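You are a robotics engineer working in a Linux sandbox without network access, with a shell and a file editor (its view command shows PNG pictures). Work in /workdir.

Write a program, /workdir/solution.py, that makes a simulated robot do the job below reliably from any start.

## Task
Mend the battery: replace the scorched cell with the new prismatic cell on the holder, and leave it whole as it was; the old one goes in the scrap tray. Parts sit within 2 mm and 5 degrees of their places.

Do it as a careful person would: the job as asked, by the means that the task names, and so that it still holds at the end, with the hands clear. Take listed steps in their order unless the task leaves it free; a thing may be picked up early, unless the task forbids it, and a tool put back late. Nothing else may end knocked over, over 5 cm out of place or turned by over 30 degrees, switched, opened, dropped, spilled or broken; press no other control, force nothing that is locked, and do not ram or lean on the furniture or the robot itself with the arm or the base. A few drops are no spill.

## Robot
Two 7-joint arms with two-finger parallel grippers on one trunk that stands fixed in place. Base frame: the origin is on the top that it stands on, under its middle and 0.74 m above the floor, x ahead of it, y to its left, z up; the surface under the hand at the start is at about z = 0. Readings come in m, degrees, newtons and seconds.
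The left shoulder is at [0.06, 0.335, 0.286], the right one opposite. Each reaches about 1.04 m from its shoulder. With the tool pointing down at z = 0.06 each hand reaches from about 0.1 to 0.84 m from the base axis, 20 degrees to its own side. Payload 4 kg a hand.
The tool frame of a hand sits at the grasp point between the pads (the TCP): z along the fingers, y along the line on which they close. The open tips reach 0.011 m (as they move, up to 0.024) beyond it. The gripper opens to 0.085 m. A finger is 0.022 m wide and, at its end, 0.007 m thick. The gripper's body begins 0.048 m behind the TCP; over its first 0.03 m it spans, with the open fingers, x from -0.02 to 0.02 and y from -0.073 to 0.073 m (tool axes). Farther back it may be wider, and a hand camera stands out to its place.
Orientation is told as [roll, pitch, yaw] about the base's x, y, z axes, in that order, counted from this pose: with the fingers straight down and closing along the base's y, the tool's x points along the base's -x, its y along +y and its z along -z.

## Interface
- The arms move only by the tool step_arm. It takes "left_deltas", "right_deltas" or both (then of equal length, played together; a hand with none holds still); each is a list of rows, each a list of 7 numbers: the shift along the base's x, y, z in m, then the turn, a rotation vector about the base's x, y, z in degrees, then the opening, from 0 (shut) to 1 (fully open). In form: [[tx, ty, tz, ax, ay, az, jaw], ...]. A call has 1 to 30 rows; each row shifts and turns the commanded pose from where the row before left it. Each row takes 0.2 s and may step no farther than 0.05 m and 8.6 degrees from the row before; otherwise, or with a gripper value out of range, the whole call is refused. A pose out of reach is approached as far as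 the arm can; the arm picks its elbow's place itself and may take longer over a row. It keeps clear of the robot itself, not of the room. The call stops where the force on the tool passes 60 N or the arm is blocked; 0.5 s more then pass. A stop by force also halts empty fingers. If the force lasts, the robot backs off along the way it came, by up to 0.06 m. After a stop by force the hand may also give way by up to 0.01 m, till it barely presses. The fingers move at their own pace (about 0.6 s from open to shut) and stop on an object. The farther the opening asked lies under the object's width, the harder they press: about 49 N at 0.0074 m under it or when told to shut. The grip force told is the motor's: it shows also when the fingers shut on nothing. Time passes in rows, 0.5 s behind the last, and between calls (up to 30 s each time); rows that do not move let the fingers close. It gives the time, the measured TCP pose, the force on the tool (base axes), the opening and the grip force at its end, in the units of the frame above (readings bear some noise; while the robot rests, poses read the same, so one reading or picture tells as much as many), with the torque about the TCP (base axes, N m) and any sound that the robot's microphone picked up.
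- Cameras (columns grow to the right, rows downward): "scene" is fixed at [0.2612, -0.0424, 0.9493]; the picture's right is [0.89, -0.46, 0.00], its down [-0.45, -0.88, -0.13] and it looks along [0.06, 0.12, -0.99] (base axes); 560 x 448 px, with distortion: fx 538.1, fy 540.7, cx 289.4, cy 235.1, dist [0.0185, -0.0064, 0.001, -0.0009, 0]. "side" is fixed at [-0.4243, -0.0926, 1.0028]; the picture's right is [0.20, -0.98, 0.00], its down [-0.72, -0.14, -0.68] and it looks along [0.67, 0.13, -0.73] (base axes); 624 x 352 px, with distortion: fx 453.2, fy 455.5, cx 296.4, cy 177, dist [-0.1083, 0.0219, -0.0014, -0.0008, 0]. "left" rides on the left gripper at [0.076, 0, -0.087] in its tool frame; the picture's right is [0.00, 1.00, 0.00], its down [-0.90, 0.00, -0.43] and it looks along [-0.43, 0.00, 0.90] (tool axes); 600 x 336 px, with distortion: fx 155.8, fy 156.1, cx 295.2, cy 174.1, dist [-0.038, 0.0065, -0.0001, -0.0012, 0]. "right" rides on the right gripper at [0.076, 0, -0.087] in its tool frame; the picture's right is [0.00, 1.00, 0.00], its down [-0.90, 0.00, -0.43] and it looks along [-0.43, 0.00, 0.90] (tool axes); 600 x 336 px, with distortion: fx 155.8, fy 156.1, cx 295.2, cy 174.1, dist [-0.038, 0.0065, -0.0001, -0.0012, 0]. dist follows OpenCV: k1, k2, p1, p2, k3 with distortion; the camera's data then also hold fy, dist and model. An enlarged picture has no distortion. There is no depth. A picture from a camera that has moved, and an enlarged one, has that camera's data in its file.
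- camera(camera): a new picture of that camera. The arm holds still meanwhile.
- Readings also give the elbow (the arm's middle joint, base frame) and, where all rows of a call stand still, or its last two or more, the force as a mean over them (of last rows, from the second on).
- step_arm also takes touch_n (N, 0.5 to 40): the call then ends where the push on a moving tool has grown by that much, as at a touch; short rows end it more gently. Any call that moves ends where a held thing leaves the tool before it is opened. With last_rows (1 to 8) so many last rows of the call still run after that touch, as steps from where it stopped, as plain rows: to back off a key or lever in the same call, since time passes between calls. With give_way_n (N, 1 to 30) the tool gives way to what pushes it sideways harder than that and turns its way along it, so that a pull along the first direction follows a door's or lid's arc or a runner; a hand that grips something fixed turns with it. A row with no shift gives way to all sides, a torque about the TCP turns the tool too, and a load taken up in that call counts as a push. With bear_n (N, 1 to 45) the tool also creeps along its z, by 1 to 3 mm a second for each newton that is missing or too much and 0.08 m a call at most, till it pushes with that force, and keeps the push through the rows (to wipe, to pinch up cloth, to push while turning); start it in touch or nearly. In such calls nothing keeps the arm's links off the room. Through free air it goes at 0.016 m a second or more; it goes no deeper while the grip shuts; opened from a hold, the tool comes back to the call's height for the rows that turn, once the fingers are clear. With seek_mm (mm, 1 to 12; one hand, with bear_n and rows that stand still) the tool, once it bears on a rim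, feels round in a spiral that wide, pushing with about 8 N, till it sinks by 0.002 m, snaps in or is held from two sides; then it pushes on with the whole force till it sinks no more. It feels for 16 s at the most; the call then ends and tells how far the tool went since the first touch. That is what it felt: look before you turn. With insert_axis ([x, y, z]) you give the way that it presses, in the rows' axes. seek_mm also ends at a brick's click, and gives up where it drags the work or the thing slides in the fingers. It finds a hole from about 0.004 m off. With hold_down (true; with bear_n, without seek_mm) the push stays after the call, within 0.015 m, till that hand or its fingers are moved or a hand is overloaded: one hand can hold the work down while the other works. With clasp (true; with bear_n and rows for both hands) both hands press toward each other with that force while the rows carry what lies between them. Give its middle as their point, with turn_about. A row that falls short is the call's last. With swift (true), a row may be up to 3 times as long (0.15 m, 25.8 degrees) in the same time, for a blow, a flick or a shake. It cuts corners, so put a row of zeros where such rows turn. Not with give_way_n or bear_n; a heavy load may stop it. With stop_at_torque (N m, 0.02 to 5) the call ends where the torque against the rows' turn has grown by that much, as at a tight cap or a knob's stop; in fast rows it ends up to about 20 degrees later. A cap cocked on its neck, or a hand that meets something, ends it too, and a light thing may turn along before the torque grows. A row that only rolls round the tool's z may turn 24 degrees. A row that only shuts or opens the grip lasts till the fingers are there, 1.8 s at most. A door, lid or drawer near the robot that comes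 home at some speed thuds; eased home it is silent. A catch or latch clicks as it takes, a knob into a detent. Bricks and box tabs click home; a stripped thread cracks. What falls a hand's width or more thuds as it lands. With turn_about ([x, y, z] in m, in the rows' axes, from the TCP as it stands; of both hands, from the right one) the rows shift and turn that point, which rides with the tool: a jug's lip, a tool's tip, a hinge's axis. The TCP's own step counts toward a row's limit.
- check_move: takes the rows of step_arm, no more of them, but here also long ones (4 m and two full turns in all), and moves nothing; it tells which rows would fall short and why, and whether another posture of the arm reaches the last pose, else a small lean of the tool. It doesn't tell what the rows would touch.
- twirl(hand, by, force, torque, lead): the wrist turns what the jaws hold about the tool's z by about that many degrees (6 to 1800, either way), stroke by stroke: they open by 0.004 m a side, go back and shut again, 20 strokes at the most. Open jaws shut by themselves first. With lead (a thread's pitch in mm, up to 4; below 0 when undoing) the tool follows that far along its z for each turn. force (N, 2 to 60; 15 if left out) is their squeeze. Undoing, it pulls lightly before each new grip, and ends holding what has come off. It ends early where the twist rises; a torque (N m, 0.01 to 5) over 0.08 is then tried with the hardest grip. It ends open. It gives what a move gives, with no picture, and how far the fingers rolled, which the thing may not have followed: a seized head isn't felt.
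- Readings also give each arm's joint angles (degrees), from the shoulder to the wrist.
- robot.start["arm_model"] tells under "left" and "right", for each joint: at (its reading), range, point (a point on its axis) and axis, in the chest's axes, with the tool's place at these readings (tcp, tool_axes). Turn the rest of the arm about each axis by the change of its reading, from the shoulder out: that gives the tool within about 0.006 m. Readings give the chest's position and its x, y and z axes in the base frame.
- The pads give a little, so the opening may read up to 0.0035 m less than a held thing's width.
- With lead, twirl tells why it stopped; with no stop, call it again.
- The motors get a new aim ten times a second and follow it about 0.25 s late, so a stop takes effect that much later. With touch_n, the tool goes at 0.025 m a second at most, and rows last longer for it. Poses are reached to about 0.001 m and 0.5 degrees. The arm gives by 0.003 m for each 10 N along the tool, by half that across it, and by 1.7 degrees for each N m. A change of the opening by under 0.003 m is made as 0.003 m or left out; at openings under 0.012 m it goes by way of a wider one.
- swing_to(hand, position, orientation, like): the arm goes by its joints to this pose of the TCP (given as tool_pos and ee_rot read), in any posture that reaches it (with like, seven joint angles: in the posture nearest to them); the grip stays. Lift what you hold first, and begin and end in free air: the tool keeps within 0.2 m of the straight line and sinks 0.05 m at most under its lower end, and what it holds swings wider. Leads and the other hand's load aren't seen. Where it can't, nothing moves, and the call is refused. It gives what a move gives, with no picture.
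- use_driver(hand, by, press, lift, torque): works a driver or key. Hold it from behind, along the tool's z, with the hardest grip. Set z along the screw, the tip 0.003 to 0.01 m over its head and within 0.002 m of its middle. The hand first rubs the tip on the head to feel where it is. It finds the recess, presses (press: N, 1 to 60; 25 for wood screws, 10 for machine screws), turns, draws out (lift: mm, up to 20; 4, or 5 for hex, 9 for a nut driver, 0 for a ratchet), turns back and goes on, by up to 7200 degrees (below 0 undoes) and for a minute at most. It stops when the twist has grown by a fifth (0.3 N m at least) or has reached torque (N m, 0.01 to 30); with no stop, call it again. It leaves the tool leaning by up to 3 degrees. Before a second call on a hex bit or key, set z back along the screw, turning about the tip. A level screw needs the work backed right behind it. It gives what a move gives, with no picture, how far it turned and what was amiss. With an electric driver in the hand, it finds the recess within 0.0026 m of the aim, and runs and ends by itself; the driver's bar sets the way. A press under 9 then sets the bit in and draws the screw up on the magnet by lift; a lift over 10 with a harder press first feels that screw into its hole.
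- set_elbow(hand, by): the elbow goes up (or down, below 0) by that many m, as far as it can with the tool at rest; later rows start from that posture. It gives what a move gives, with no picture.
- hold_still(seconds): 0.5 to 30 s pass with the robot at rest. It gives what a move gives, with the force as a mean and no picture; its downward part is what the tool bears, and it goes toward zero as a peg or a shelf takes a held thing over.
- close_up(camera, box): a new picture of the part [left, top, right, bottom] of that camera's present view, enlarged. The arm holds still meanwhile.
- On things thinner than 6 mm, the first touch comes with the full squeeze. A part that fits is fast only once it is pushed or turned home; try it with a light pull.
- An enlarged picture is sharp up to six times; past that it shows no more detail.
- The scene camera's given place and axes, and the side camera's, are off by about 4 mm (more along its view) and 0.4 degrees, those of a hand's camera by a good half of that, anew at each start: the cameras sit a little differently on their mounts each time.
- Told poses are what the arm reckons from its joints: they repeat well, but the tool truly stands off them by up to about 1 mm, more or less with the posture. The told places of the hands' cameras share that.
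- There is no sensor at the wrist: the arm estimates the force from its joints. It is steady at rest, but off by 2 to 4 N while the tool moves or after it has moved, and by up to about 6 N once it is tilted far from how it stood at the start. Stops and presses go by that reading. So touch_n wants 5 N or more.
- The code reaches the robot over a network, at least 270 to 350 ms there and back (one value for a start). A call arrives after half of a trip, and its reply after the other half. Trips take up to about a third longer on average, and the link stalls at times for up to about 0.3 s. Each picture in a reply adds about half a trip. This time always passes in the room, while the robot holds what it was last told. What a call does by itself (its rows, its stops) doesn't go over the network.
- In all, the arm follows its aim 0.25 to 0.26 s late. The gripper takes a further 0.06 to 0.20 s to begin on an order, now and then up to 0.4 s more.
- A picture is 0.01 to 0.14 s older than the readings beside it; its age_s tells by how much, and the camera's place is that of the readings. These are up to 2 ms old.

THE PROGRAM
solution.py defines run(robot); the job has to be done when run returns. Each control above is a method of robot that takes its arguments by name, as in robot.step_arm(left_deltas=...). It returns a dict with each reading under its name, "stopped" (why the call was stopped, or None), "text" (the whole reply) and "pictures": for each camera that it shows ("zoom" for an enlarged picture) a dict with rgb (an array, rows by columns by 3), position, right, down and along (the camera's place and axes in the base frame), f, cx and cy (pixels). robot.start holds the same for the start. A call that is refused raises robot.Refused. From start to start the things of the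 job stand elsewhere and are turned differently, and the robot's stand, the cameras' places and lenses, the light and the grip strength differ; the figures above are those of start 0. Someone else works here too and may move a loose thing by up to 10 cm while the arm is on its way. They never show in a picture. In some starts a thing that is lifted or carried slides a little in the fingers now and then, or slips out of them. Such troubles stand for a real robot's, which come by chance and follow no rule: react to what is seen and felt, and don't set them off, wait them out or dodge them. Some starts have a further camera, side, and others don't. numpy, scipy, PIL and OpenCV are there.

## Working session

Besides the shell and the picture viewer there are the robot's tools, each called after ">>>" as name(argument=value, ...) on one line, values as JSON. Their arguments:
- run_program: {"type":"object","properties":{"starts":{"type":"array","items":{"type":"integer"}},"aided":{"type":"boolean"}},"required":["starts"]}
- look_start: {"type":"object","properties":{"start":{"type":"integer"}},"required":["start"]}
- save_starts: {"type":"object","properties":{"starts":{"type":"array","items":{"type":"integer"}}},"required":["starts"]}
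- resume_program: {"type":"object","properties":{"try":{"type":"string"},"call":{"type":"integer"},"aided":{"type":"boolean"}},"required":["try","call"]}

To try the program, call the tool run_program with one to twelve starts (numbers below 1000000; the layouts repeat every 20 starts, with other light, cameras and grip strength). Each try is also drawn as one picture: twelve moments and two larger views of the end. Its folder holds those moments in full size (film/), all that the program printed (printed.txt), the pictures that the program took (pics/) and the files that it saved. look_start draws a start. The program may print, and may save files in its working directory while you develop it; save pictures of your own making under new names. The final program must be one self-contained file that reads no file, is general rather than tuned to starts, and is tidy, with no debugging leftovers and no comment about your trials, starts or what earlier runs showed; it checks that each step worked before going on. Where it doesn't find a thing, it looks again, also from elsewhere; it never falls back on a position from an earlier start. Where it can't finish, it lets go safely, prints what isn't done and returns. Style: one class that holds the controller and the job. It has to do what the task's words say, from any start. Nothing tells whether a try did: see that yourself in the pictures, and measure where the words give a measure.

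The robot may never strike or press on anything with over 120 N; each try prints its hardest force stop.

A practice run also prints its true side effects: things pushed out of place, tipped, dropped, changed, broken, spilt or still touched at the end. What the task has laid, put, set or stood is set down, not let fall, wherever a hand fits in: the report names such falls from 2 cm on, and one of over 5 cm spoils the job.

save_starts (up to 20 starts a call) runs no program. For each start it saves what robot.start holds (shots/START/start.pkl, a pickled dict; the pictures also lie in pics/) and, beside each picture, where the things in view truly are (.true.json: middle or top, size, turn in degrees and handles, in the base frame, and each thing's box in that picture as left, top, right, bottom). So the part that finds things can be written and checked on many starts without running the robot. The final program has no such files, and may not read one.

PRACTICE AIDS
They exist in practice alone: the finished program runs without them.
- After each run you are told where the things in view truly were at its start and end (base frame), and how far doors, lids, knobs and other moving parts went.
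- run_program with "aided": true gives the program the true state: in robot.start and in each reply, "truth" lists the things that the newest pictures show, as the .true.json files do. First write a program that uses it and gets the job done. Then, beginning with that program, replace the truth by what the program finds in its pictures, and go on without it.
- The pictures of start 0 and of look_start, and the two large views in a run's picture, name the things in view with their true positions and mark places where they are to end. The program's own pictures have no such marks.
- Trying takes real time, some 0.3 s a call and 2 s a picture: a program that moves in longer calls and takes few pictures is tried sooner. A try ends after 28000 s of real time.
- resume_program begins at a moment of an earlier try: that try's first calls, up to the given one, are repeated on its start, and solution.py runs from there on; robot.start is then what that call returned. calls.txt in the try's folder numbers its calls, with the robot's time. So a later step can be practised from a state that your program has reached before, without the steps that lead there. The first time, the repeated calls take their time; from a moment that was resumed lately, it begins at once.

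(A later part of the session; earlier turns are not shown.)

View /workdir/v/a.png

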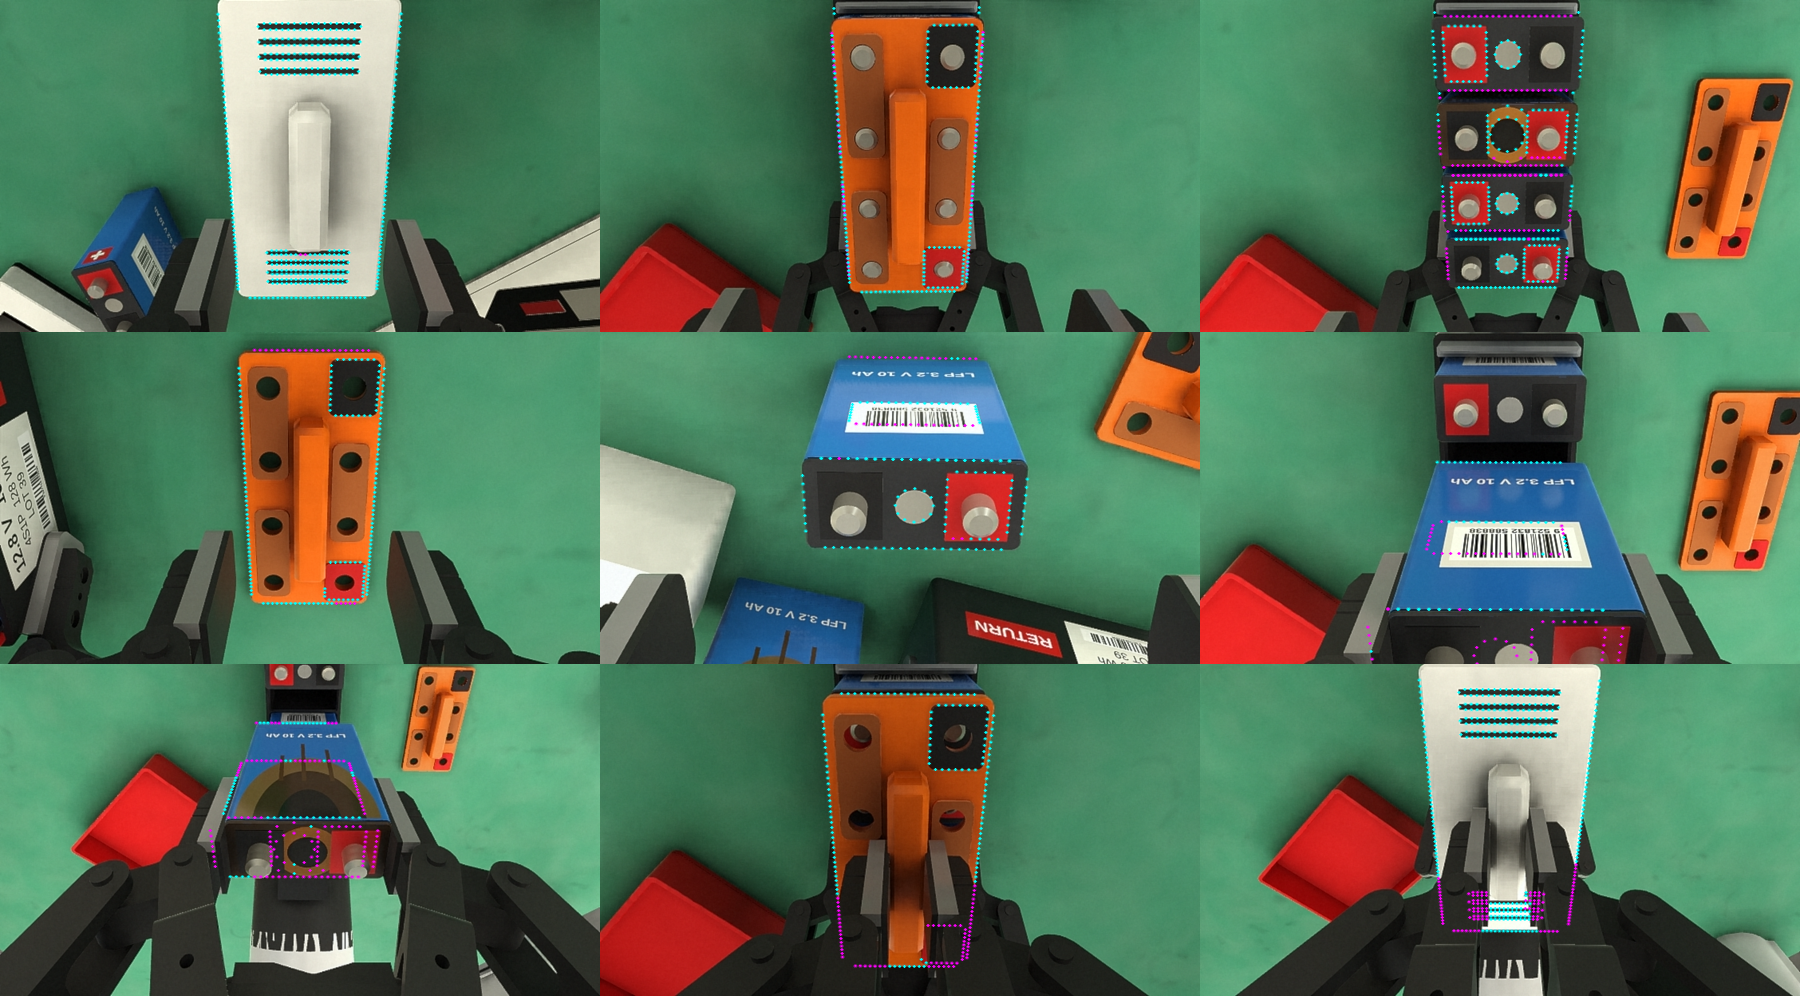

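```bash
cd /workdir; ls -la . src runs; cat src/a_head.py
```

```text
.:
total 68
drwxr-xr-x  8 agent agent 4096 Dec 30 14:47 .
drwxr-xr-x 22 root  root  4096 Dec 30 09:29 ..
-rw-r--r--  1 agent agent 2836 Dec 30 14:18 devlib.py
-rw-r--r--  1 agent agent 1943 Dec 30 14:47 dv.py
-rw-r--r--  1 agent agent  686 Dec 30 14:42 e.py
-rw-r--r--  1 agent agent 1308 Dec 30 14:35 grid.py
-rw-r--r--  1 agent agent 2007 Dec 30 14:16 kin.py
-rw-r--r--  1 agent agent  644 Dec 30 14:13 mont.py
drwxr-xr-x  2 agent agent 4096 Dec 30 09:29 pics
drwxr-xr-x 12 agent agent 4096 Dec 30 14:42 runs
drwxr-xr-x 22 agent agent 4096 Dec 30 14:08 shots
-rw-r--r--  1 agent agent 5529 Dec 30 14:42 solution.py
drwxr-xr-x  2 agent agent 4096 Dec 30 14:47 src
drwxr-xr-x  3 agent agent 4096 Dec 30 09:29 start0
-rw-r--r--  1 agent agent 1101 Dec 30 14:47 t.py
drwxr-xr-x  2 agent agent 4096 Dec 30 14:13 v

runs:
total 48
drwxr-xr-x 12 agent agent 4096 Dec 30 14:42 .
drwxr-xr-x  8 agent agent 4096 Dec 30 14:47 ..
drwxr-xr-x  4 agent agent 4096 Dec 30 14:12 002_start8
drwxr-xr-x  4 agent agent 4096 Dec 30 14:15 003_start2
drwxr-xr-x  4 agent agent 4096 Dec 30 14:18 004_start2
drwxr-xr-x  4 agent agent 4096 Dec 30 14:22 005_start2
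drwxr-xr-x  4 agent agent 4096 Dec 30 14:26 006_start2
drwxr-xr-x  4 agent agent 4096 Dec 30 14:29 007_start2
drwxr-xr-x  4 agent agent 4096 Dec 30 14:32 008_start2
drwxr-xr-x  4 agent agent 4096 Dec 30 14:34 009_start9
drwxr-xr-x  4 agent agent 4096 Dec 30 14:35 010_start9
drwxr-xr-x  4 agent agent 4096 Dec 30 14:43 011_start9

src:
total 32
drwxr-xr-x 2 agent agent  4096 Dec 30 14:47 .
drwxr-xr-x 8 agent agent  4096 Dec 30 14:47 ..
-rw-r--r-- 1 agent agent 21190 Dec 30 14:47 a_head.py
"""Mend the battery: swap its scorched cell for the new one and close it again.

One hand holds the case while the other pulls off the lid and the contact bridge and draws the
scorched cell.  Things are found by matching box models to the pictures, and every grasp and every
fit is lined up with a close view from the working hand.  Lengths are in metres, angles in degrees
and poses are 4 x 4 matrices; the part models are written in millimetres.
"""
import itertools

import cv2
import numpy as np
from scipy import ndimage
from scipy.sparse.csgraph import dijkstra
from scipy.spatial.distance import cdist
from scipy.spatial.transform import Rotation

HANDS = ("right", "left")
OTHER = {"left": "right", "right": "left"}
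FULL_OPENING = 0.085
GREY, GREEN, WHITE, DARK, BLUE, RED, ORANGE = range(7)
DOWN = np.diag([-1.0, 1.0, -1.0, 1.0])


# ---------------------------------------------------------------------------------- geometry
def pose(place=(0, 0, 0), yaw=0.0, pitch=0.0, roll=0.0):
    matrix = np.eye(4)
    matrix[:3, :3] = Rotation.from_euler("xyz", [roll, pitch, yaw], degrees=True).as_matrix()
    matrix[:3, 3] = place
    return matrix


def inverse(matrix):
    return np.linalg.inv(matrix)


def carry(matrix, points):
    """Points of a frame (or of a stack of frames) in the frame above it."""
    return np.asarray(points) @ np.swapaxes(matrix[..., :3, :3], -1, -2) + matrix[..., None, :3, 3]


def shifted(matrix, shift):
    result = matrix.copy()
    result[:3, 3] += shift
    return result


def raised(matrix, height):
    return shifted(matrix, (0, 0, height))


def yaw_of(matrix):
    return np.degrees(np.arctan2(matrix[1, 0], matrix[0, 0]))


def tilt_of(matrix):
    return np.degrees(np.arccos(np.clip(matrix[2, 2], -1, 1)))


def turn_between(first, second):
    return Rotation.from_matrix(second[:3, :3] @ first[:3, :3].T).as_rotvec(degrees=True)


def apart(first, second):
    """Distance and angle between two poses."""
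    return np.linalg.norm(second[:3, 3] - first[:3, 3]), np.linalg.norm(turn_between(first, second))


def line_through(poses, stride=0.02, turn=8.0):
    """The given poses with others filled in between them."""
    result = [poses[0]]
    for first, second in zip(poses, poses[1:]):
        distance, angle = apart(first, second)
        count = int(max(distance / stride, angle / turn)) + 1
        for share in np.arange(1, count + 1) / count:
            step = shifted(first, share * (second[:3, 3] - first[:3, 3]))
            rotation = Rotation.from_rotvec(share * turn_between(first, second), degrees=True)
            step[:3, :3] = rotation.as_matrix() @ first[:3, :3]
            result.append(step)
    return np.array(result)


def grid(*axes):
    return np.stack(np.meshgrid(*axes, indexing="ij"), -1).reshape(-1, len(axes))


def box_corners(box):
    return grid(*np.transpose(box))


def box_distance(box, points):
    excess = np.abs(points - box.mean(0)) - (box[1] - box[0]) / 2
    return np.linalg.norm(np.maximum(excess, 0), axis=-1) + np.minimum(excess.max(-1), 0)


def box_hides(box, points, eye):
    """Whether the box lies on the line from each point to the eye."""
    sight = eye - points + 1e-12
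    first, second = (box[0] - points) / sight, (box[1] - points) / sight
    enter, leave = np.minimum(first, second).max(-1), np.maximum(first, second).min(-1)
    return (enter < leave) & (leave > 0)


def beads(first, second, count):
    shares = np.linspace(0, 1, count)[:, None]
    return np.asarray(first)[..., None, :] * (1 - shares) + np.asarray(second)[..., None, :] * shares


# ------------------------------------------------------------------------------- part models
def block(middle, size, colour, marks=(), corner=0.0, outlined=True):
    """A coloured box.  Marks are (middle, size, colour[, "round"]) and lie flat on its faces."""
    middle, half = np.array(middle, float), np.array(size) / 2

    def colour_at(points):
        result = np.full(len(points), colour)
        for place, extent, paint, *is_round in marks:
            offset = np.abs(points - place) / (np.array(extent) / 2 + 0.01)
            result[(np.linalg.norm(offset, axis=1) if is_round else offset.max(1)) <= 1] = paint
        return result

    def spread(centre, reach, pitch):
        counts = np.maximum(1, np.round(2 * reach / pitch)).astype(int)
        return centre + grid(*[(np.arange(n) + 0.5) * 2 / n - 1 for n in counts]) * reach

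    def rim(centre, reach, normal, trim):
        for axis, side in itertools.product(np.flatnonzero(normal == 0), (-1, 1)):
            outward = side * np.eye(3)[axis]
            along = np.abs(np.cross(normal, outward))
            if not (trim and along[2]):
                points = spread(centre + outward * reach, along * np.maximum(reach - trim - 1, 0), 2.0)
                yield points, np.tile(outward, (len(points), 1))

    spots, edges = [], []
    for normal in np.vstack([np.eye(3), -np.eye(3)]):
        flat = 1 - np.abs(normal)
        face = middle + normal * half
        points = spread(face, flat * half, max(5.0, max(size) / 18))
        spots += [(*p, *normal, c) for p, c in zip(points, colour_at(points))]
        for points, outward in rim(face, half, normal, corner) if outlined else ():
            for p, o, inner, outer in zip(points, outward, colour_at(points - outward),
                                          colour_at(points - normal)):
                edges.append((*p, *normal, *o, inner, outer, True))
        for place, extent, _, *is_round in marks:
            if abs((place - face) @ normal) > 0.01 or np.dot(extent, normal):
                continue
            borders = rim(np.array(place, float), np.array(extent) / 2, normal, 0)
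            if is_round:
                angles = np.arange(12) * np.pi / 6
                outward = np.c_[np.cos(angles), np.sin(angles)] @ np.eye(3)[flat > 0]
                borders = [(place + outward * max(extent) / 2, outward)]
            for points, outward in borders:
                for p, o, inner, outer in zip(points, outward, colour_at(points - 0.4 * outward),
                                              colour_at(points + 0.4 * outward)):
                    if inner != outer and np.all(np.abs(p + 0.4 * o - middle) <= half + 0.01):
                        edges.append((*p, *normal, *o, inner, outer, False))
    spots, edges = np.array(spots), np.array(edges).reshape(-1, 12)
    spots[:, :3] /= 1000
    edges[:, :3] /= 1000
    return {"boxes": np.array([[middle - half, middle + half]]) / 1000, "spots": spots, "edges": edges}


def joined(*pieces):
    """One model from several, each given alone or as (model, pose); poses turn by half turns only.

    A model has boxes (low and high corner), spots (point, normal, colour) and edges (point, normal
    of the face, way out of the face or mark, inner colour, outer colour, whether it is a box's edge).
    """
    boxes, spots, edges = [], [], []
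    for piece in pieces:
        model, where = piece if isinstance(piece, tuple) else (piece, np.eye(4))
        boxes.append(np.sort(carry(where, model["boxes"]), axis=1))
        for rows, collected, vectors in ((model["spots"], spots, (3,)), (model["edges"], edges, (3, 6))):
            rows = rows.copy()
            rows[:, :3] = carry(where, rows[:, :3])
            for column in vectors:
                rows[:, column:column + 3] = rows[:, column:column + 3] @ where[:3, :3].T
            collected.append(rows)
    boxes = np.vstack(boxes)

    def exposed(rows):
        above = rows[:, :3] + 0.0005 * rows[:, 3:6]
        return rows[np.all([box_distance(box, above) > 0 for box in boxes], axis=0)]

    return {"boxes": boxes, "spots": exposed(np.vstack(spots)), "edges": exposed(np.vstack(edges)),
            "bounds": np.array([boxes[:, 0].min(0), boxes[:, 1].max(0)])}


def cell_model(scorched):
    """The plus pole lies toward -y."""
    vent = [((0, 0, 81), (21, 21, 0), ORANGE, "round"), ((0, 0, 81), (13, 13, 0), DARK, "round")]
    faces = [((x, 0, 62), (0, 44, 37), DARK) for x in (-12, 12)]
    if not scorched:
        vent = [((0, 0, 81), (9, 9, 0), WHITE, "round")]
        faces = [((x, 0, 52), (0, 34, 16), WHITE) for x in (-12, 12)]
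    marks = [((0, 0, 81), (24, 52, 0), DARK), *vent, ((0, -15, 81), (18, 15, 0), RED),
             ((0, 15, 81), (18, 15, 0), DARK), ((0, -26, 73), (14, 0, 10), RED),
             ((0, 26, 73), (14, 0, 10), DARK), *faces]
    studs = [block((0, y, 84.5), (8, 8, 7), WHITE, outlined=False) for y in (-15, 15)]
    return joined(block((0, 0, 40.5), (24, 52, 81), BLUE, marks, corner=2.5), *studs)


CASE = joined(block((0, 0, 24), (124, 60, 48), DARK, corner=3),
              block((-58, 0, 55), (3, 48, 14), RED, outlined=False),
              block((58, 0, 55), (3, 48, 14), GREY, outlined=False))
LID = joined(block((0, 0, 31), (124, 60, 62), WHITE, corner=3,
                   marks=[((s * x, 0, 62), (2, 34, 0), DARK) for s in (-1, 1) for x in (38, 43, 48, 53)]),
             block((0, 0, 69.5), (56, 14, 15), WHITE, outlined=False))
BRIDGE = joined(block((0, 0, 3), (108, 50, 6), ORANGE, corner=3,
                      marks=[((-42, -15, 6), (20, 16.5, 0), RED), ((42, -15, 6), (20, 16.5, 0), DARK)]),
                block((0, 0, 13), (66, 12, 14), ORANGE, outlined=False))
MODELS = {"lid": LID, "bridge": BRIDGE, "new cell": cell_model(False), "old cell": cell_model(True),
          "tray": joined(block((0, 0, 15), (150, 120, 30), RED, corner=6)),
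          "holder": joined(block((0, 0, 11), (70, 86, 22), WHITE, [((0, 0, 22), (26, 54, 0), DARK)], 5))}
MAIN_COLOUR = {"battery": WHITE, "lid": WHITE, "bridge": ORANGE, "new cell": BLUE, "old cell": BLUE,
               "tray": RED, "holder": WHITE}
LID_SEAT, BRIDGE_SEAT = pose((0, 0, 0.048)), pose((0, 0, 0.085))
POCKETS = [pose((x, 0, 0.004), 180 * (i % 2)) for i, x in enumerate((-0.042, -0.014, 0.014, 0.042))]


# ------------------------------------------------------------------------ shape of the robot
def tip_reach(opening):
    """How far the fingertips stand beyond the TCP."""
    return 0.024 - 0.057 + np.sqrt(0.057 ** 2 - (opening / 2 - 0.006) ** 2)


def hand_balls(opening):
    """Balls (x, y, z, radius) in the tool frame that cover a hand, its camera and its wrist."""
    half, tip = opening / 2, tip_reach(opening)
    finger = [(x, half + 0.004, tip - z, 0.005) for x in (-0.006, 0.006) for z in (0.005, 0.018, 0.032)]
    finger += [(0, half + 0.011, tip - 0.022, 0.01), (0, half + 0.016, tip - 0.048, 0.015),
               (0, 0.041 + 0.4 * half, -0.052, 0.015), (0, 0.055, -0.076, 0.017),
               (0, 0.01 + half / 2, -0.056, 0.019), (0, 0.02, -0.075, 0.026), (0.064, 0.028, -0.153, 0.02)]
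    body = [(0, 0, z, 0.042) for z in (-0.11, -0.14, -0.175, -0.21, -0.25)]
    body += [(-0.045, 0, -0.097, 0.019), (-0.045, 0, -0.112, 0.019), (0.081, 0, -0.101, 0.022),
             (0.052, 0, -0.117, 0.012), (0.064, 0, -0.153, 0.02), (0, 0, -0.3, 0.05)]
    return np.vstack([finger, np.array(finger) * (1, -1, 1, 1), body])


def finger_model(opening):
    """The grey side faces of the two pads, in the tool frame."""
    half, tip = 500 * opening, 1000 * tip_reach(opening)
    return joined(*[block((0, side * (half + 4.2), tip - 18.7), (22, 5.4, 37.4), GREY) for side in (-1, 1)])


MAST_BOXES = np.array([[(-0.05, -0.045, 0), (0.052, 0.045, 0.085)], [(-0.105, -0.03, 0.06), (0.068, 0.03, 0.135)],
                       [(-0.3, -0.16, 0.8), (-0.05, 0.16, 1.0)]])
MAST_BALLS = np.c_[beads((-0.008, 0, 0.14), (-0.185, 0, 0.8), 26), np.full(26, 0.023)]
HAND_EYE = (0.076, 0, -0.087)
MAP_ORIGIN, MAP_SHAPE, MAP_PITCH, MAP_TALLEST = np.array([-0.4, -0.9, 0.005]), (140, 175, 90), 0.01, 28


# ----------------------------------------------------------------------------------- pictures
def colour_labels(rgb):
    hue, saturation, value = cv2.split(cv2.cvtColor(rgb.astype(np.float32), cv2.COLOR_RGB2HSV))
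    greenish = (hue > 115) & (hue < 178) & (saturation > 0.24)
    mat = np.percentile(value[greenish], 70) if greenish.mean() > 0.03 else 135.0
    labels = np.full(hue.shape, GREY, np.uint8)
    labels[value < 0.62 * mat] = DARK
    labels[(saturation < 0.24) & (value > 0.85 * mat)] = WHITE
    labels[greenish & (value > 0.47 * mat)] = GREEN
    labels[(hue > 192) & (hue < 240) & (saturation > 0.45) & (value > 0.3 * mat)] = BLUE
    labels[((hue > 335) | (hue < 11)) & (saturation > 0.5) & (value > 0.4 * mat)] = RED
    labels[(hue >= 11) & (hue < 50) & (saturation > 0.48) & (value > 0.62 * mat)] = ORANGE
    return labels


def project(view, points):
    """Pixels and depths of points; what lies beside or behind the lens goes far off the picture."""
    local = (points - view["eye"]) @ view["axes"].T
    depth = local[..., 2]
    x, y = (local[..., axis] / np.maximum(depth, 1e-4) for axis in (0, 1))
    square = x * x + y * y
    k1, k2, p1, p2 = view["dist"][:4]
    gain = np.where(square < 9, 1 + k1 * square + k2 * square ** 2, 10)
    x, y = (x * gain + 2 * p1 * x * y + p2 * (square + 2 * x * x),
            y * gain + 2 * p2 * x * y + p1 * (square + 2 * y * y))
    return np.clip(np.stack([x, y], -1) * view["focal"] + view["centre"], -1e4, 1e4), depth


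def labels_at(view, points):
    """The colour seen at each point, or -1 where it is off the picture or behind the robot."""
    pixels, depth = project(view, points)
    column, row = (np.rint(pixels[..., axis]).astype(np.int32) for axis in (0, 1))
    height, width = view["labels"].shape
    seen = (column >= 0) & (column < width) & (row >= 0) & (row < height) & (depth > 0)
    column, row = column * seen, row * seen
    return np.where(seen & (view["cover"][row, column] > depth), view["labels"][row, column].astype(np.int8), -1)


def outline_in(view, points):
    return cv2.convexHull(np.rint(project(view, points)[0]).astype(np.int32))


def match_scores(model, colour, poses, views, count):
    """How well the model's colours, and the bare mat round it, fit the pictures at each pose."""
    rng = np.random.default_rng(0)
    spots = model["spots"][rng.permutation(len(model["spots"]))[:count]]
    low, high = model["bounds"]
    halo = rng.uniform(low - 0.03, high + 0.03, (20 * count, 3))
    gap = box_distance(model["bounds"], halo)
    halo = halo[(gap > 0.004) & (gap < 0.016)][:count // 2]
    total, weight = np.zeros(len(poses)), np.zeros(len(poses))
    for view in views:
        eye = carry(inverse(poses), view["eye"][None])
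        sight = eye - spots[:, :3]
        facing = np.maximum((sight * spots[:, 3:6]).sum(-1) / np.linalg.norm(sight, axis=-1), 0)
        seen = labels_at(view, carry(poses, spots[:, :3]))
        inner = np.where(seen == spots[:, 6], 1, np.where(seen == GREEN, -1, -0.2 * (seen >= 0)))
        inner = (inner * facing).sum(1) / facing.sum(1)
        shown = ((seen >= 0) * facing).sum(1) / facing.sum(1)
        around = labels_at(view, carry(poses, halo))
        clear = (around >= 0) & ~box_hides(model["bounds"], halo, eye)
        outer = (clear * ((around == colour) + 0.25 * (around != GREEN))).sum(1) / (clear.sum(1) + 1)
        total += inner - shown * outer
        weight += shown
    return total / (weight + 0.3)


def search(model, colour, rests, views, places):
    """The best matches (score, pose) of a model that lies in one of its rests at one of the places."""
    guesses = []
    for rest in rests:
        middle = carry(rest, model["bounds"]).mean(0)
        points = np.c_[places, np.full(len(places), middle[2])]
        own = [(labels_at(view, points) == colour) for view in views]
        bare = [(labels_at(view, points) == GREEN) for view in views]
        for place in places[(np.sum(own, 0) > 0) & (np.sum(own, 0) > 2 * np.sum(bare, 0))]:
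            guesses.append((place, rest))
    if not guesses:
        return []
    turns = np.array([pose(yaw=yaw) for yaw in range(0, 360, 20)])
    poses = np.array([turns @ rest for _, rest in guesses])
    poses[:, :, :2, 3] += np.array([place for place, _ in guesses])[:, None]
    poses = poses.reshape(-1, 4, 4)
    scores = np.concatenate([match_scores(model, colour, poses[i:i + 2000], views, 70)
                             for i in range(0, len(poses), 2000)])
    chosen = []
    for candidate in poses[np.argsort(-scores)[:300]]:
        gaps = [apart(candidate, other) for other in chosen]
        if len(chosen) < 8 and all(distance > 0.03 or angle > 45 for distance, angle in gaps):
            chosen.append(candidate)
    return sorted((polish(model, colour, guess, views) for guess in chosen), key=lambda match: -match[0])


def polish(model, colour, guess, views):
    """Slide and turn a pose on the bench till it matches best."""
    for reach in (0.008, 0.004, 0.004, 0.002):
        middle = carry(guess, model["bounds"]).mean(0) * (1, 1, 0)
        moves = [pose(middle + (x * reach, y * reach, 0), 1000 * reach * turn) @ pose(-middle)
                 for x, y, turn in itertools.product((0, -1, 1), repeat=3)]
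        poses = np.array(moves) @ guess
        scores = match_scores(model, colour, poses, views, 400)
        guess = poses[scores.argmax()]
    return scores.max(), guess


def find_edges(model, where, view, reach, outline_only):
    """For each edge point in sight: the point, its pixel direction across the edge, the pixel at
    which the picture shows the edge (NaN if it doesn't) and the pixels per metre across it."""
    edges = model["edges"]
    eye = carry(inverse(where), view["eye"][None])[0]
    sight = eye - edges[:, :3]
    sight /= np.linalg.norm(sight, axis=1, keepdims=True)
    boxed = edges[:, 11] > 0
    next_face = (sight * edges[:, 6:9]).sum(1)
    keep = ((sight * edges[:, 3:6]).sum(1) > 0.15) & (boxed | (not outline_only))
    keep &= ~(boxed & (next_face > 0) & ((edges[:, 9] == edges[:, 10]) | (next_face < 0.1)))
    for box in model["boxes"]:
        keep &= ~box_hides(box, edges[:, :3] + 0.0003 * edges[:, 3:6], eye)
    edges = edges[keep]
    edges = edges[labels_at(view, carry(where, edges[:, :3])) >= 0]
    pixel, along, out = (project(view, carry(where, edges[:, :3] + 1e-4 * way))[0] for way in
                         (0, np.cross(edges[:, 3:6], edges[:, 6:9]), edges[:, 6:9]))
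    across = (along - pixel)[:, ::-1] * (1, -1)
    across /= np.linalg.norm(across, axis=1, keepdims=True)
    across *= np.sign(((out - pixel) * across).sum(1, keepdims=True))
    scale = view["focal"][0] / project(view, carry(where, edges[:, :3]))[1]
    if not len(edges):
        return edges[:, :3], across, pixel, scale
    steps = np.arange(-1, 1.001, 0.5 / (span := np.ceil(reach * scale.max()) + 4)) * span
    x, y = np.moveaxis(pixel[:, None] + steps[:, None] * across[:, None], -1, 0).astype(np.float32)
    profile = cv2.remap(view["smooth"], x, y, cv2.INTER_LINEAR, borderMode=cv2.BORDER_REPLICATE)
    labels = cv2.remap(view["labels"], x, y, cv2.INTER_NEAREST, borderMode=cv2.BORDER_REPLICATE)
    slope = np.linalg.norm(np.roll(profile, -1, 1) - np.roll(profile, 1, 1), axis=-1)
    before, after = np.roll(slope, 1, 1), np.roll(slope, -1, 1)
    inner, outer = np.roll(labels, 4, 1), np.roll(labels, -4, 1)
    fits = (inner == edges[:, 9:10]) & (outer != edges[:, 9:10]) & (slope >= before) & (slope > after) & (slope > 6)
    fits &= np.abs(steps) <= reach * scale[:, None] + 1
    best = (fits * np.sqrt(slope) * np.exp(-(steps / (reach * scale[:, None] + 1)) ** 2)).argmax(1)
    rows = np.arange(len(edges))
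    a, b, c = before[rows, best], slope[rows, best], after[rows, best]
    offset = steps[best] + 0.25 * (a - c) / np.minimum(a - 2 * b + c, -1e-6)
    return edges[:, :3], across, pixel + np.where(fits[rows, best], offset, np.nan)[:, None] * across, scale


def fit_edges(model, guess, views, leeway, reach=0.005):
    """Move a pose till the model's edges lie on those of the pictures.

    leeway tells how far the pose may be off, along and about its own x, y and z.  Gives the pose and
    the share of the edge points in sight that were found where they belong.
    """
    leeway = np.array(leeway, float)

    def moved(change):
        return guess @ pose(change[:3] * leeway[:3], *(change[3:] * leeway[3:])[::-1])

    def misses(change, found):
        return np.concatenate([((project(view, carry(moved(change), points))[0] - pixel) * across).sum(1) / scale
                               for view, (points, across, pixel, scale) in zip(views, found)])

    change = np.zeros(6)
    for turn, span in enumerate((reach, reach * 0.6, 0.002, 0.0015, 0.001, 0.001)):
        found = [find_edges(model, moved(change), view, span, turn < 2 and reach > 0.003) for view in views]
        for spread in (span, span / 2, span / 4):
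            miss = misses(change, found)
            good = np.isfinite(miss)
            slopes = np.array([misses(change + 0.01 * axis, found) - miss for axis in np.eye(6)]).T[good] / 0.01
            weights = 1 / (1 + (miss[good] / spread) ** 2) ** 2 / span ** 2
            change -= np.linalg.solve(slopes.T @ (weights[:, None] * slopes) + np.eye(6),
                                      slopes.T @ (weights * miss[good]) + change)
    miss = np.abs(misses(change, found))
    return moved(change), np.sum(miss < 0.0006) / max(len(miss), 40)
```

```bash
cd /workdir; cat devlib.py kin.py dv.py grid.py mont.py; cat e.py
```

```text
import numpy as np, json, pickle
from scipy.spatial.transform import Rotation as Rot
R0=np.diag([-1.,1.,-1.])
def down(yaw,pitch=0): return Rot.from_euler('z',yaw,degrees=True).as_matrix()@Rot.from_euler('y',pitch,degrees=True).as_matrix()@R0
class D:
    def __init__(s,robot):
        s.r=robot; s.last=dict(robot.start); s.jaw={'left':1.,'right':1.}; s.truth=robot.start.get('truth')
        for h in s.jaw:
            if s.last.get(h+'_finger_force',0)>5: s.jaw[h]=0.
    def up(s,r):
        s.last.update(r)
        if r.get('truth'): s.truth=r['truth']
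        return r
    def pos(s,h): return np.array(s.last[h+'_tool_pos'])
    def rot(s,h): return Rot.from_euler('xyz',s.last[h+'_ee_rot'],degrees=True).as_matrix()@R0
    def thing(s,n): return [t for t in s.truth if t['name']==n and 'centre' in t][0]
    def show(s,h,tag=''):
        l=s.last; print(tag,l['clock'],h[0],l[h+'_tool_pos'],l[h+'_ee_rot'],'F',l[h+'_force'],'op',l[h+'_opening'],l[h+'_finger_force'],(l['stopped'] or '')[:70],[x for x in l['text'].split('\n') if x.startswith('heard')] or '')
    def go(s,h,p=None,R=None,jaw=None,step=0.04,tag='',**kw):
        p=s.pos(h) if p is None else np.array(p,float); R=s.rot(h) if R is None else R
        if jaw is not None: s.jaw[h]=jaw
        d=p-s.pos(h); w=Rot.from_matrix(R@s.rot(h).T).as_rotvec(degrees=True)
        n=max(1,int(np.ceil(max(np.linalg.norm(d)/step,np.linalg.norm(w)/8))))
        rows=[[*map(float,d/n),*map(float,w/n),s.jaw[h]]]*n
        while rows:
            r=s.up(s.r.step_arm(**{h+'_deltas':rows[:30]},**kw)); rows=rows[30:]
            if r['stopped']: break
        s.show(h,tag); return r
    def grip(s,h,jaw):
        s.jaw[h]=jaw
        r=s.up(s.r.step_arm(**{h+'_deltas':[[0,0,0,0,0,0,jaw]]*2})); s.show(h,'grip'); return r
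    def cam(s,c): return s.up(s.r.camera(camera=c))
    def zoom(s,c,box): return s.up(s.r.close_up(camera=c,box=[int(b) for b in box]))
    def zoom_at(s,c,P,half):
        if c in('left','right'):
            R=s.rot(c); o=s.pos(c)+R@np.array([.076,0,-.087]); A=R@np.array([[0,1,0],[-.902,0,-.431],[-.431,0,.902]]).T
            f,cx,cy,W,H=155.8,295.2,174.1,600,336
        else:
            k=s.fixed[c]; o=k['position']; A=np.array([k['right'],k['down'],k['along']]).T; f,cx,cy=k['f'],k['cx'],k['cy']; H,W=k['rgb'].shape[:2]
        v=A.T@(np.array(P)-o); u=(cx+f*v[0]/v[2],cy+f*v[1]/v[2]); hw=f*half/v[2]; hh=hw*H/W
        return s.zoom(c,[max(0,u[0]-hw),max(0,u[1]-hh),min(W,u[0]+hw),min(H,u[1]+hh)])
    def dump(s,*names):
        for t in s.truth:
            if 'centre' in t and any(n in t['name'] for n in names): print('   ',t['name'],t['centre'],t['yaw'],t['tilt'],t['foot_top_z'])
    def rel(s,h,d,n=1,**kw):
        r=s.up(s.r.step_arm(**{h+'_deltas':[[*[float(x)/n for x in d],0,0,0,s.jaw[h]]]*n},**kw)); s.show(h,'rel'); return r
class Kin:
    def __init__(s,start,h):
        m=start['arm_model'][h]; A=np.array(start['chest axes']).T; o=np.array(start['chest position'])
        s.at=np.array(m['at']); s.lim=np.array(m['range']); s.pt=np.array(m['point'])@A.T+o
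        s.ax=np.array(m['axis'])@A.T; s.ax/=np.linalg.norm(s.ax,axis=1)[:,None]
        s.tcp=A@np.array(m['tcp'])+o; s.R=Rot.from_matrix(A@np.array(m['tool_axes']).T).as_matrix()
    def fk(s,q):
        q=np.atleast_2d(q); n=len(q); R=np.tile(np.eye(3),(n,1,1)); t=np.zeros((n,3)); P=np.zeros((n,7,3)); A=np.zeros((n,7,3))
        for j in range(7):
            P[:,j]=R@s.pt[j]+t; A[:,j]=R@s.ax[j]
            R=R@Rot.from_rotvec(np.radians(q[:,j]-s.at[j])[:,None]*s.ax[j]).as_matrix()
            t=P[:,j]-R@s.pt[j]
        return R@s.tcp+t,R@s.R,P,A
    def ik(s,p,R,q,it=40):
        q=np.array(np.atleast_2d(q),float)
        for _ in range(it):
            pp,RR,P,A=s.fk(q)
            e=np.hstack([p-pp,.3*Rot.from_matrix(R@RR.transpose(0,2,1)).as_rotvec()])
            J=np.concatenate([np.cross(A,pp[:,None]-P),.3*A],2).transpose(0,2,1)
            dq=(J.transpose(0,2,1)@np.linalg.solve(J@J.transpose(0,2,1)+1e-4*np.eye(6),e[...,None]))[...,0]
            q+=np.degrees(dq/np.maximum(1,np.abs(dq).max(1,keepdims=True)/.5))
            q=(q+180)%360-180
        ok=(np.linalg.norm(e,axis=1)<1e-3)
        return q,ok
    def best(s,p,R,n=400,top=1):
        q=np.random.default_rng(0).uniform(s.lim[:,0],s.lim[:,1],(n,7)); q[:,1]=np.abs(q[:,1])*.6
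        q,ok=s.ik(np.array(p),R,q); m=np.minimum(q-s.lim[:,0],s.lim[:,1]-q).min(1)
        P=s.fk(q)[2]; sc=np.where(ok,np.minimum(m,30)+100*P[:,3,2],-1e3)
        i=np.argsort(-sc)[:top]; return q[i],m[i],P[i,3]
def swing(d,h,p,R):
    K=Kin(d.start0,h); q,m,e=K.best(p,R)
    eul=Rot.from_matrix(R@R0).as_euler('xyz',degrees=True)
    r=d.up(d.r.swing_to(hand=h,position=[float(x) for x in p],orientation=[float(x) for x in eul],like=[float(x) for x in q[0]])); print('want',q[0].round()); d.show(h,'swing')
"""dev helpers"""
import json,pickle,glob,time,sys
exec(open('/workdir/src/a_head.py').read())
np.set_printoptions(precision=4,suppress=True,linewidth=200)
def mkview(c):
    if isinstance(c,str):
        f=c; c=json.load(open(f[:-4]+'.json')); c['rgb']=cv2.imread(f)[...,::-1].copy()
    sm=cv2.GaussianBlur(c['rgb'].astype(np.float32),(0,0),.7)
    return dict(eye=np.array(c['position'],float),axes=np.array([c['right'],c['down'],c['along']]),focal=np.array([c['f'],c.get('fy',c['f'])]),centre=np.array([c['cx'],c['cy']]),dist=np.array(c.get('dist',np.zeros(5))),smooth=sm,labels=colour_labels(sm),cover=np.full(sm.shape[:2],9,np.float32),rgb=c['rgb'])
PAL=np.array([[128,128,128],[0,160,0],[255,255,255],[0,0,0],[0,80,255],[255,0,0],[255,160,0]],np.uint8)
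def save(f,im): cv2.imwrite(f,np.ascontiguousarray(im[...,::-1]))
def sheet(ims,cols,f='v/a.png'):
    h=max(i.shape[0] for i in ims);w=max(i.shape[1] for i in ims); rows=-(-len(ims)//cols)
    M=np.zeros((rows*h,cols*w,3),np.uint8)
    for k,i in enumerate(ims): M[k//cols*h:k//cols*h+i.shape[0],k%cols*w:k%cols*w+i.shape[1]]=i
    save(f,M)
def overlay(model,T,v,im=None):
    im=v['rgb'].copy() if im is None else im
    pts,ac,pix,sc=find_edges(model,T,v,.001,False); uv=project(v,carry(T,pts))[0]
    for a,b,c,s in zip(uv,pix,ac,sc):
        ok=np.isfinite(b[0]) and abs((a-b)@c)/s<.0006
        cv2.circle(im,tuple(np.rint(a*16).astype(int)),14,(0,255,255) if ok else (255,0,255),-1,cv2.LINE_AA,4)
    return im
def eul(T): return Rotation.from_matrix(T[:3,:3]).as_euler('xyz',degrees=True).round(2)
def truth(i):
    o={}
    for c in('scene','side','left','right'):
        for f in glob.glob(f'/workdir/shots/{i}/pics/000_{c}.true.json'):
          for t in json.load(open(f))['things']:
            if 'centre' in t:o[t['name']]=t
            elif t['name'] not in o: o[t['name']]=dict(t,centre=t['top'])
    return o
def tp(t): return pose((*t['centre'][:2],0),t['yaw'])
import json,numpy as np,cv2
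def load(f):
    c=json.load(open(f[:-4]+'.json')); c['rgb']=cv2.imread(f)[...,::-1].copy(); return c
def proj(c,P):
    A=np.array([c['right'],c['down'],c['along']]); v=(np.atleast_2d(P)-c['position'])@A.T
    x,y=v[:,0]/v[:,2],v[:,1]/v[:,2]
    if 'dist' in c:
        k1,k2,p1,p2,k3=c['dist']; r=x*x+y*y; g=1+k1*r+k2*r*r
        x,y=x*g+2*p1*x*y+p2*(r+2*x*x),y*g+p1*(r+2*y*y)+2*p2*x*y
    return np.c_[c['cx']+c['f']*x,c['cy']+c.get('fy',c['f'])*y]
def ortho(c,o,a,b,ra,rb,res=.0005,step=.02):
    A=np.arange(ra[0],ra[1],res);B=np.arange(rb[0],rb[1],res)
    P=np.array(o)+A[None,:,None]*np.array(a)+B[:,None,None]*np.array(b)
    uv=proj(c,P.reshape(-1,3)).reshape(len(B),len(A),2).astype(np.float32)
    im=cv2.remap(c['rgb'],uv[...,0],uv[...,1],cv2.INTER_CUBIC); ov=im.copy()
    for t in np.arange(np.ceil(ra[0]/step)*step,ra[1],step):
        x=int(round((t-ra[0])/res)); cv2.line(ov,(x,0),(x,len(B)),(255,255,0),1); cv2.putText(im,'%d'%round(t*1000),(x+1,10),0,.33,(255,0,255))
    for t in np.arange(np.ceil(rb[0]/step)*step,rb[1],step):
        y=int(round((t-rb[0])/res)); cv2.line(ov,(0,y),(len(A),y),(255,255,0),1); cv2.putText(im,'%d'%round(t*1000),(1,y-1),0,.33,(255,0,255))
    return cv2.addWeighted(im,.75,ov,.25,0)
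def save(f,im): cv2.imwrite(f,im[...,::-1])
import sys
from PIL import Image, ImageDraw
def mont(files,out,cols=3,scale=1.0):
    ims=[Image.open(f).convert('RGB') for f in files]
    if scale!=1: ims=[i.resize((int(i.width*scale),int(i.height*scale)),Image.LANCZOS) for i in ims]
    w=max(i.width for i in ims);h=max(i.height for i in ims)
    rows=(len(ims)+cols-1)//cols
    M=Image.new('RGB',(w*cols,h*rows))
    for k,(i,f) in enumerate(zip(ims,files)):
        ImageDraw.Draw(i).text((3,3),f.split('/')[-1],fill=(255,255,0))
        M.paste(i,((k%cols)*w,(k//cols)*h))
    M.save(out)
if __name__=='__main__':
    mont(sys.argv[4:],sys.argv[1],int(sys.argv[2]),float(sys.argv[3]))
def run(robot):
    d=D(robot); d.fixed=robot.start['pictures']; d.start0=robot.start
    d.go('right',[.45,-.5,.4]); print(d.last['right_joint angles'])
    w=[[-.1,.35,.02,0,0,-90,1]]
    r=robot.check_move(right_deltas=w); print({k:v for k,v in r.items() if k!='pictures'})
    r=d.go('right',[.35,-.15,.42],down(-90)); print([l for l in r['text'].split('\n') if not l.startswith(('left_','chest'))])
    r=robot.check_move(right_deltas=[[0,0,-.05,0,0,0,1]]); print({k:v for k,v in r.items() if k!='pictures'})
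    for o in (1.,.5,.17):
        d.grip('right',o); d.zoom('right',[205,170,385,272])
    for o in (1.,.5,.17):
        d.grip('left',o); d.zoom('left',[205,170,385,272])
```

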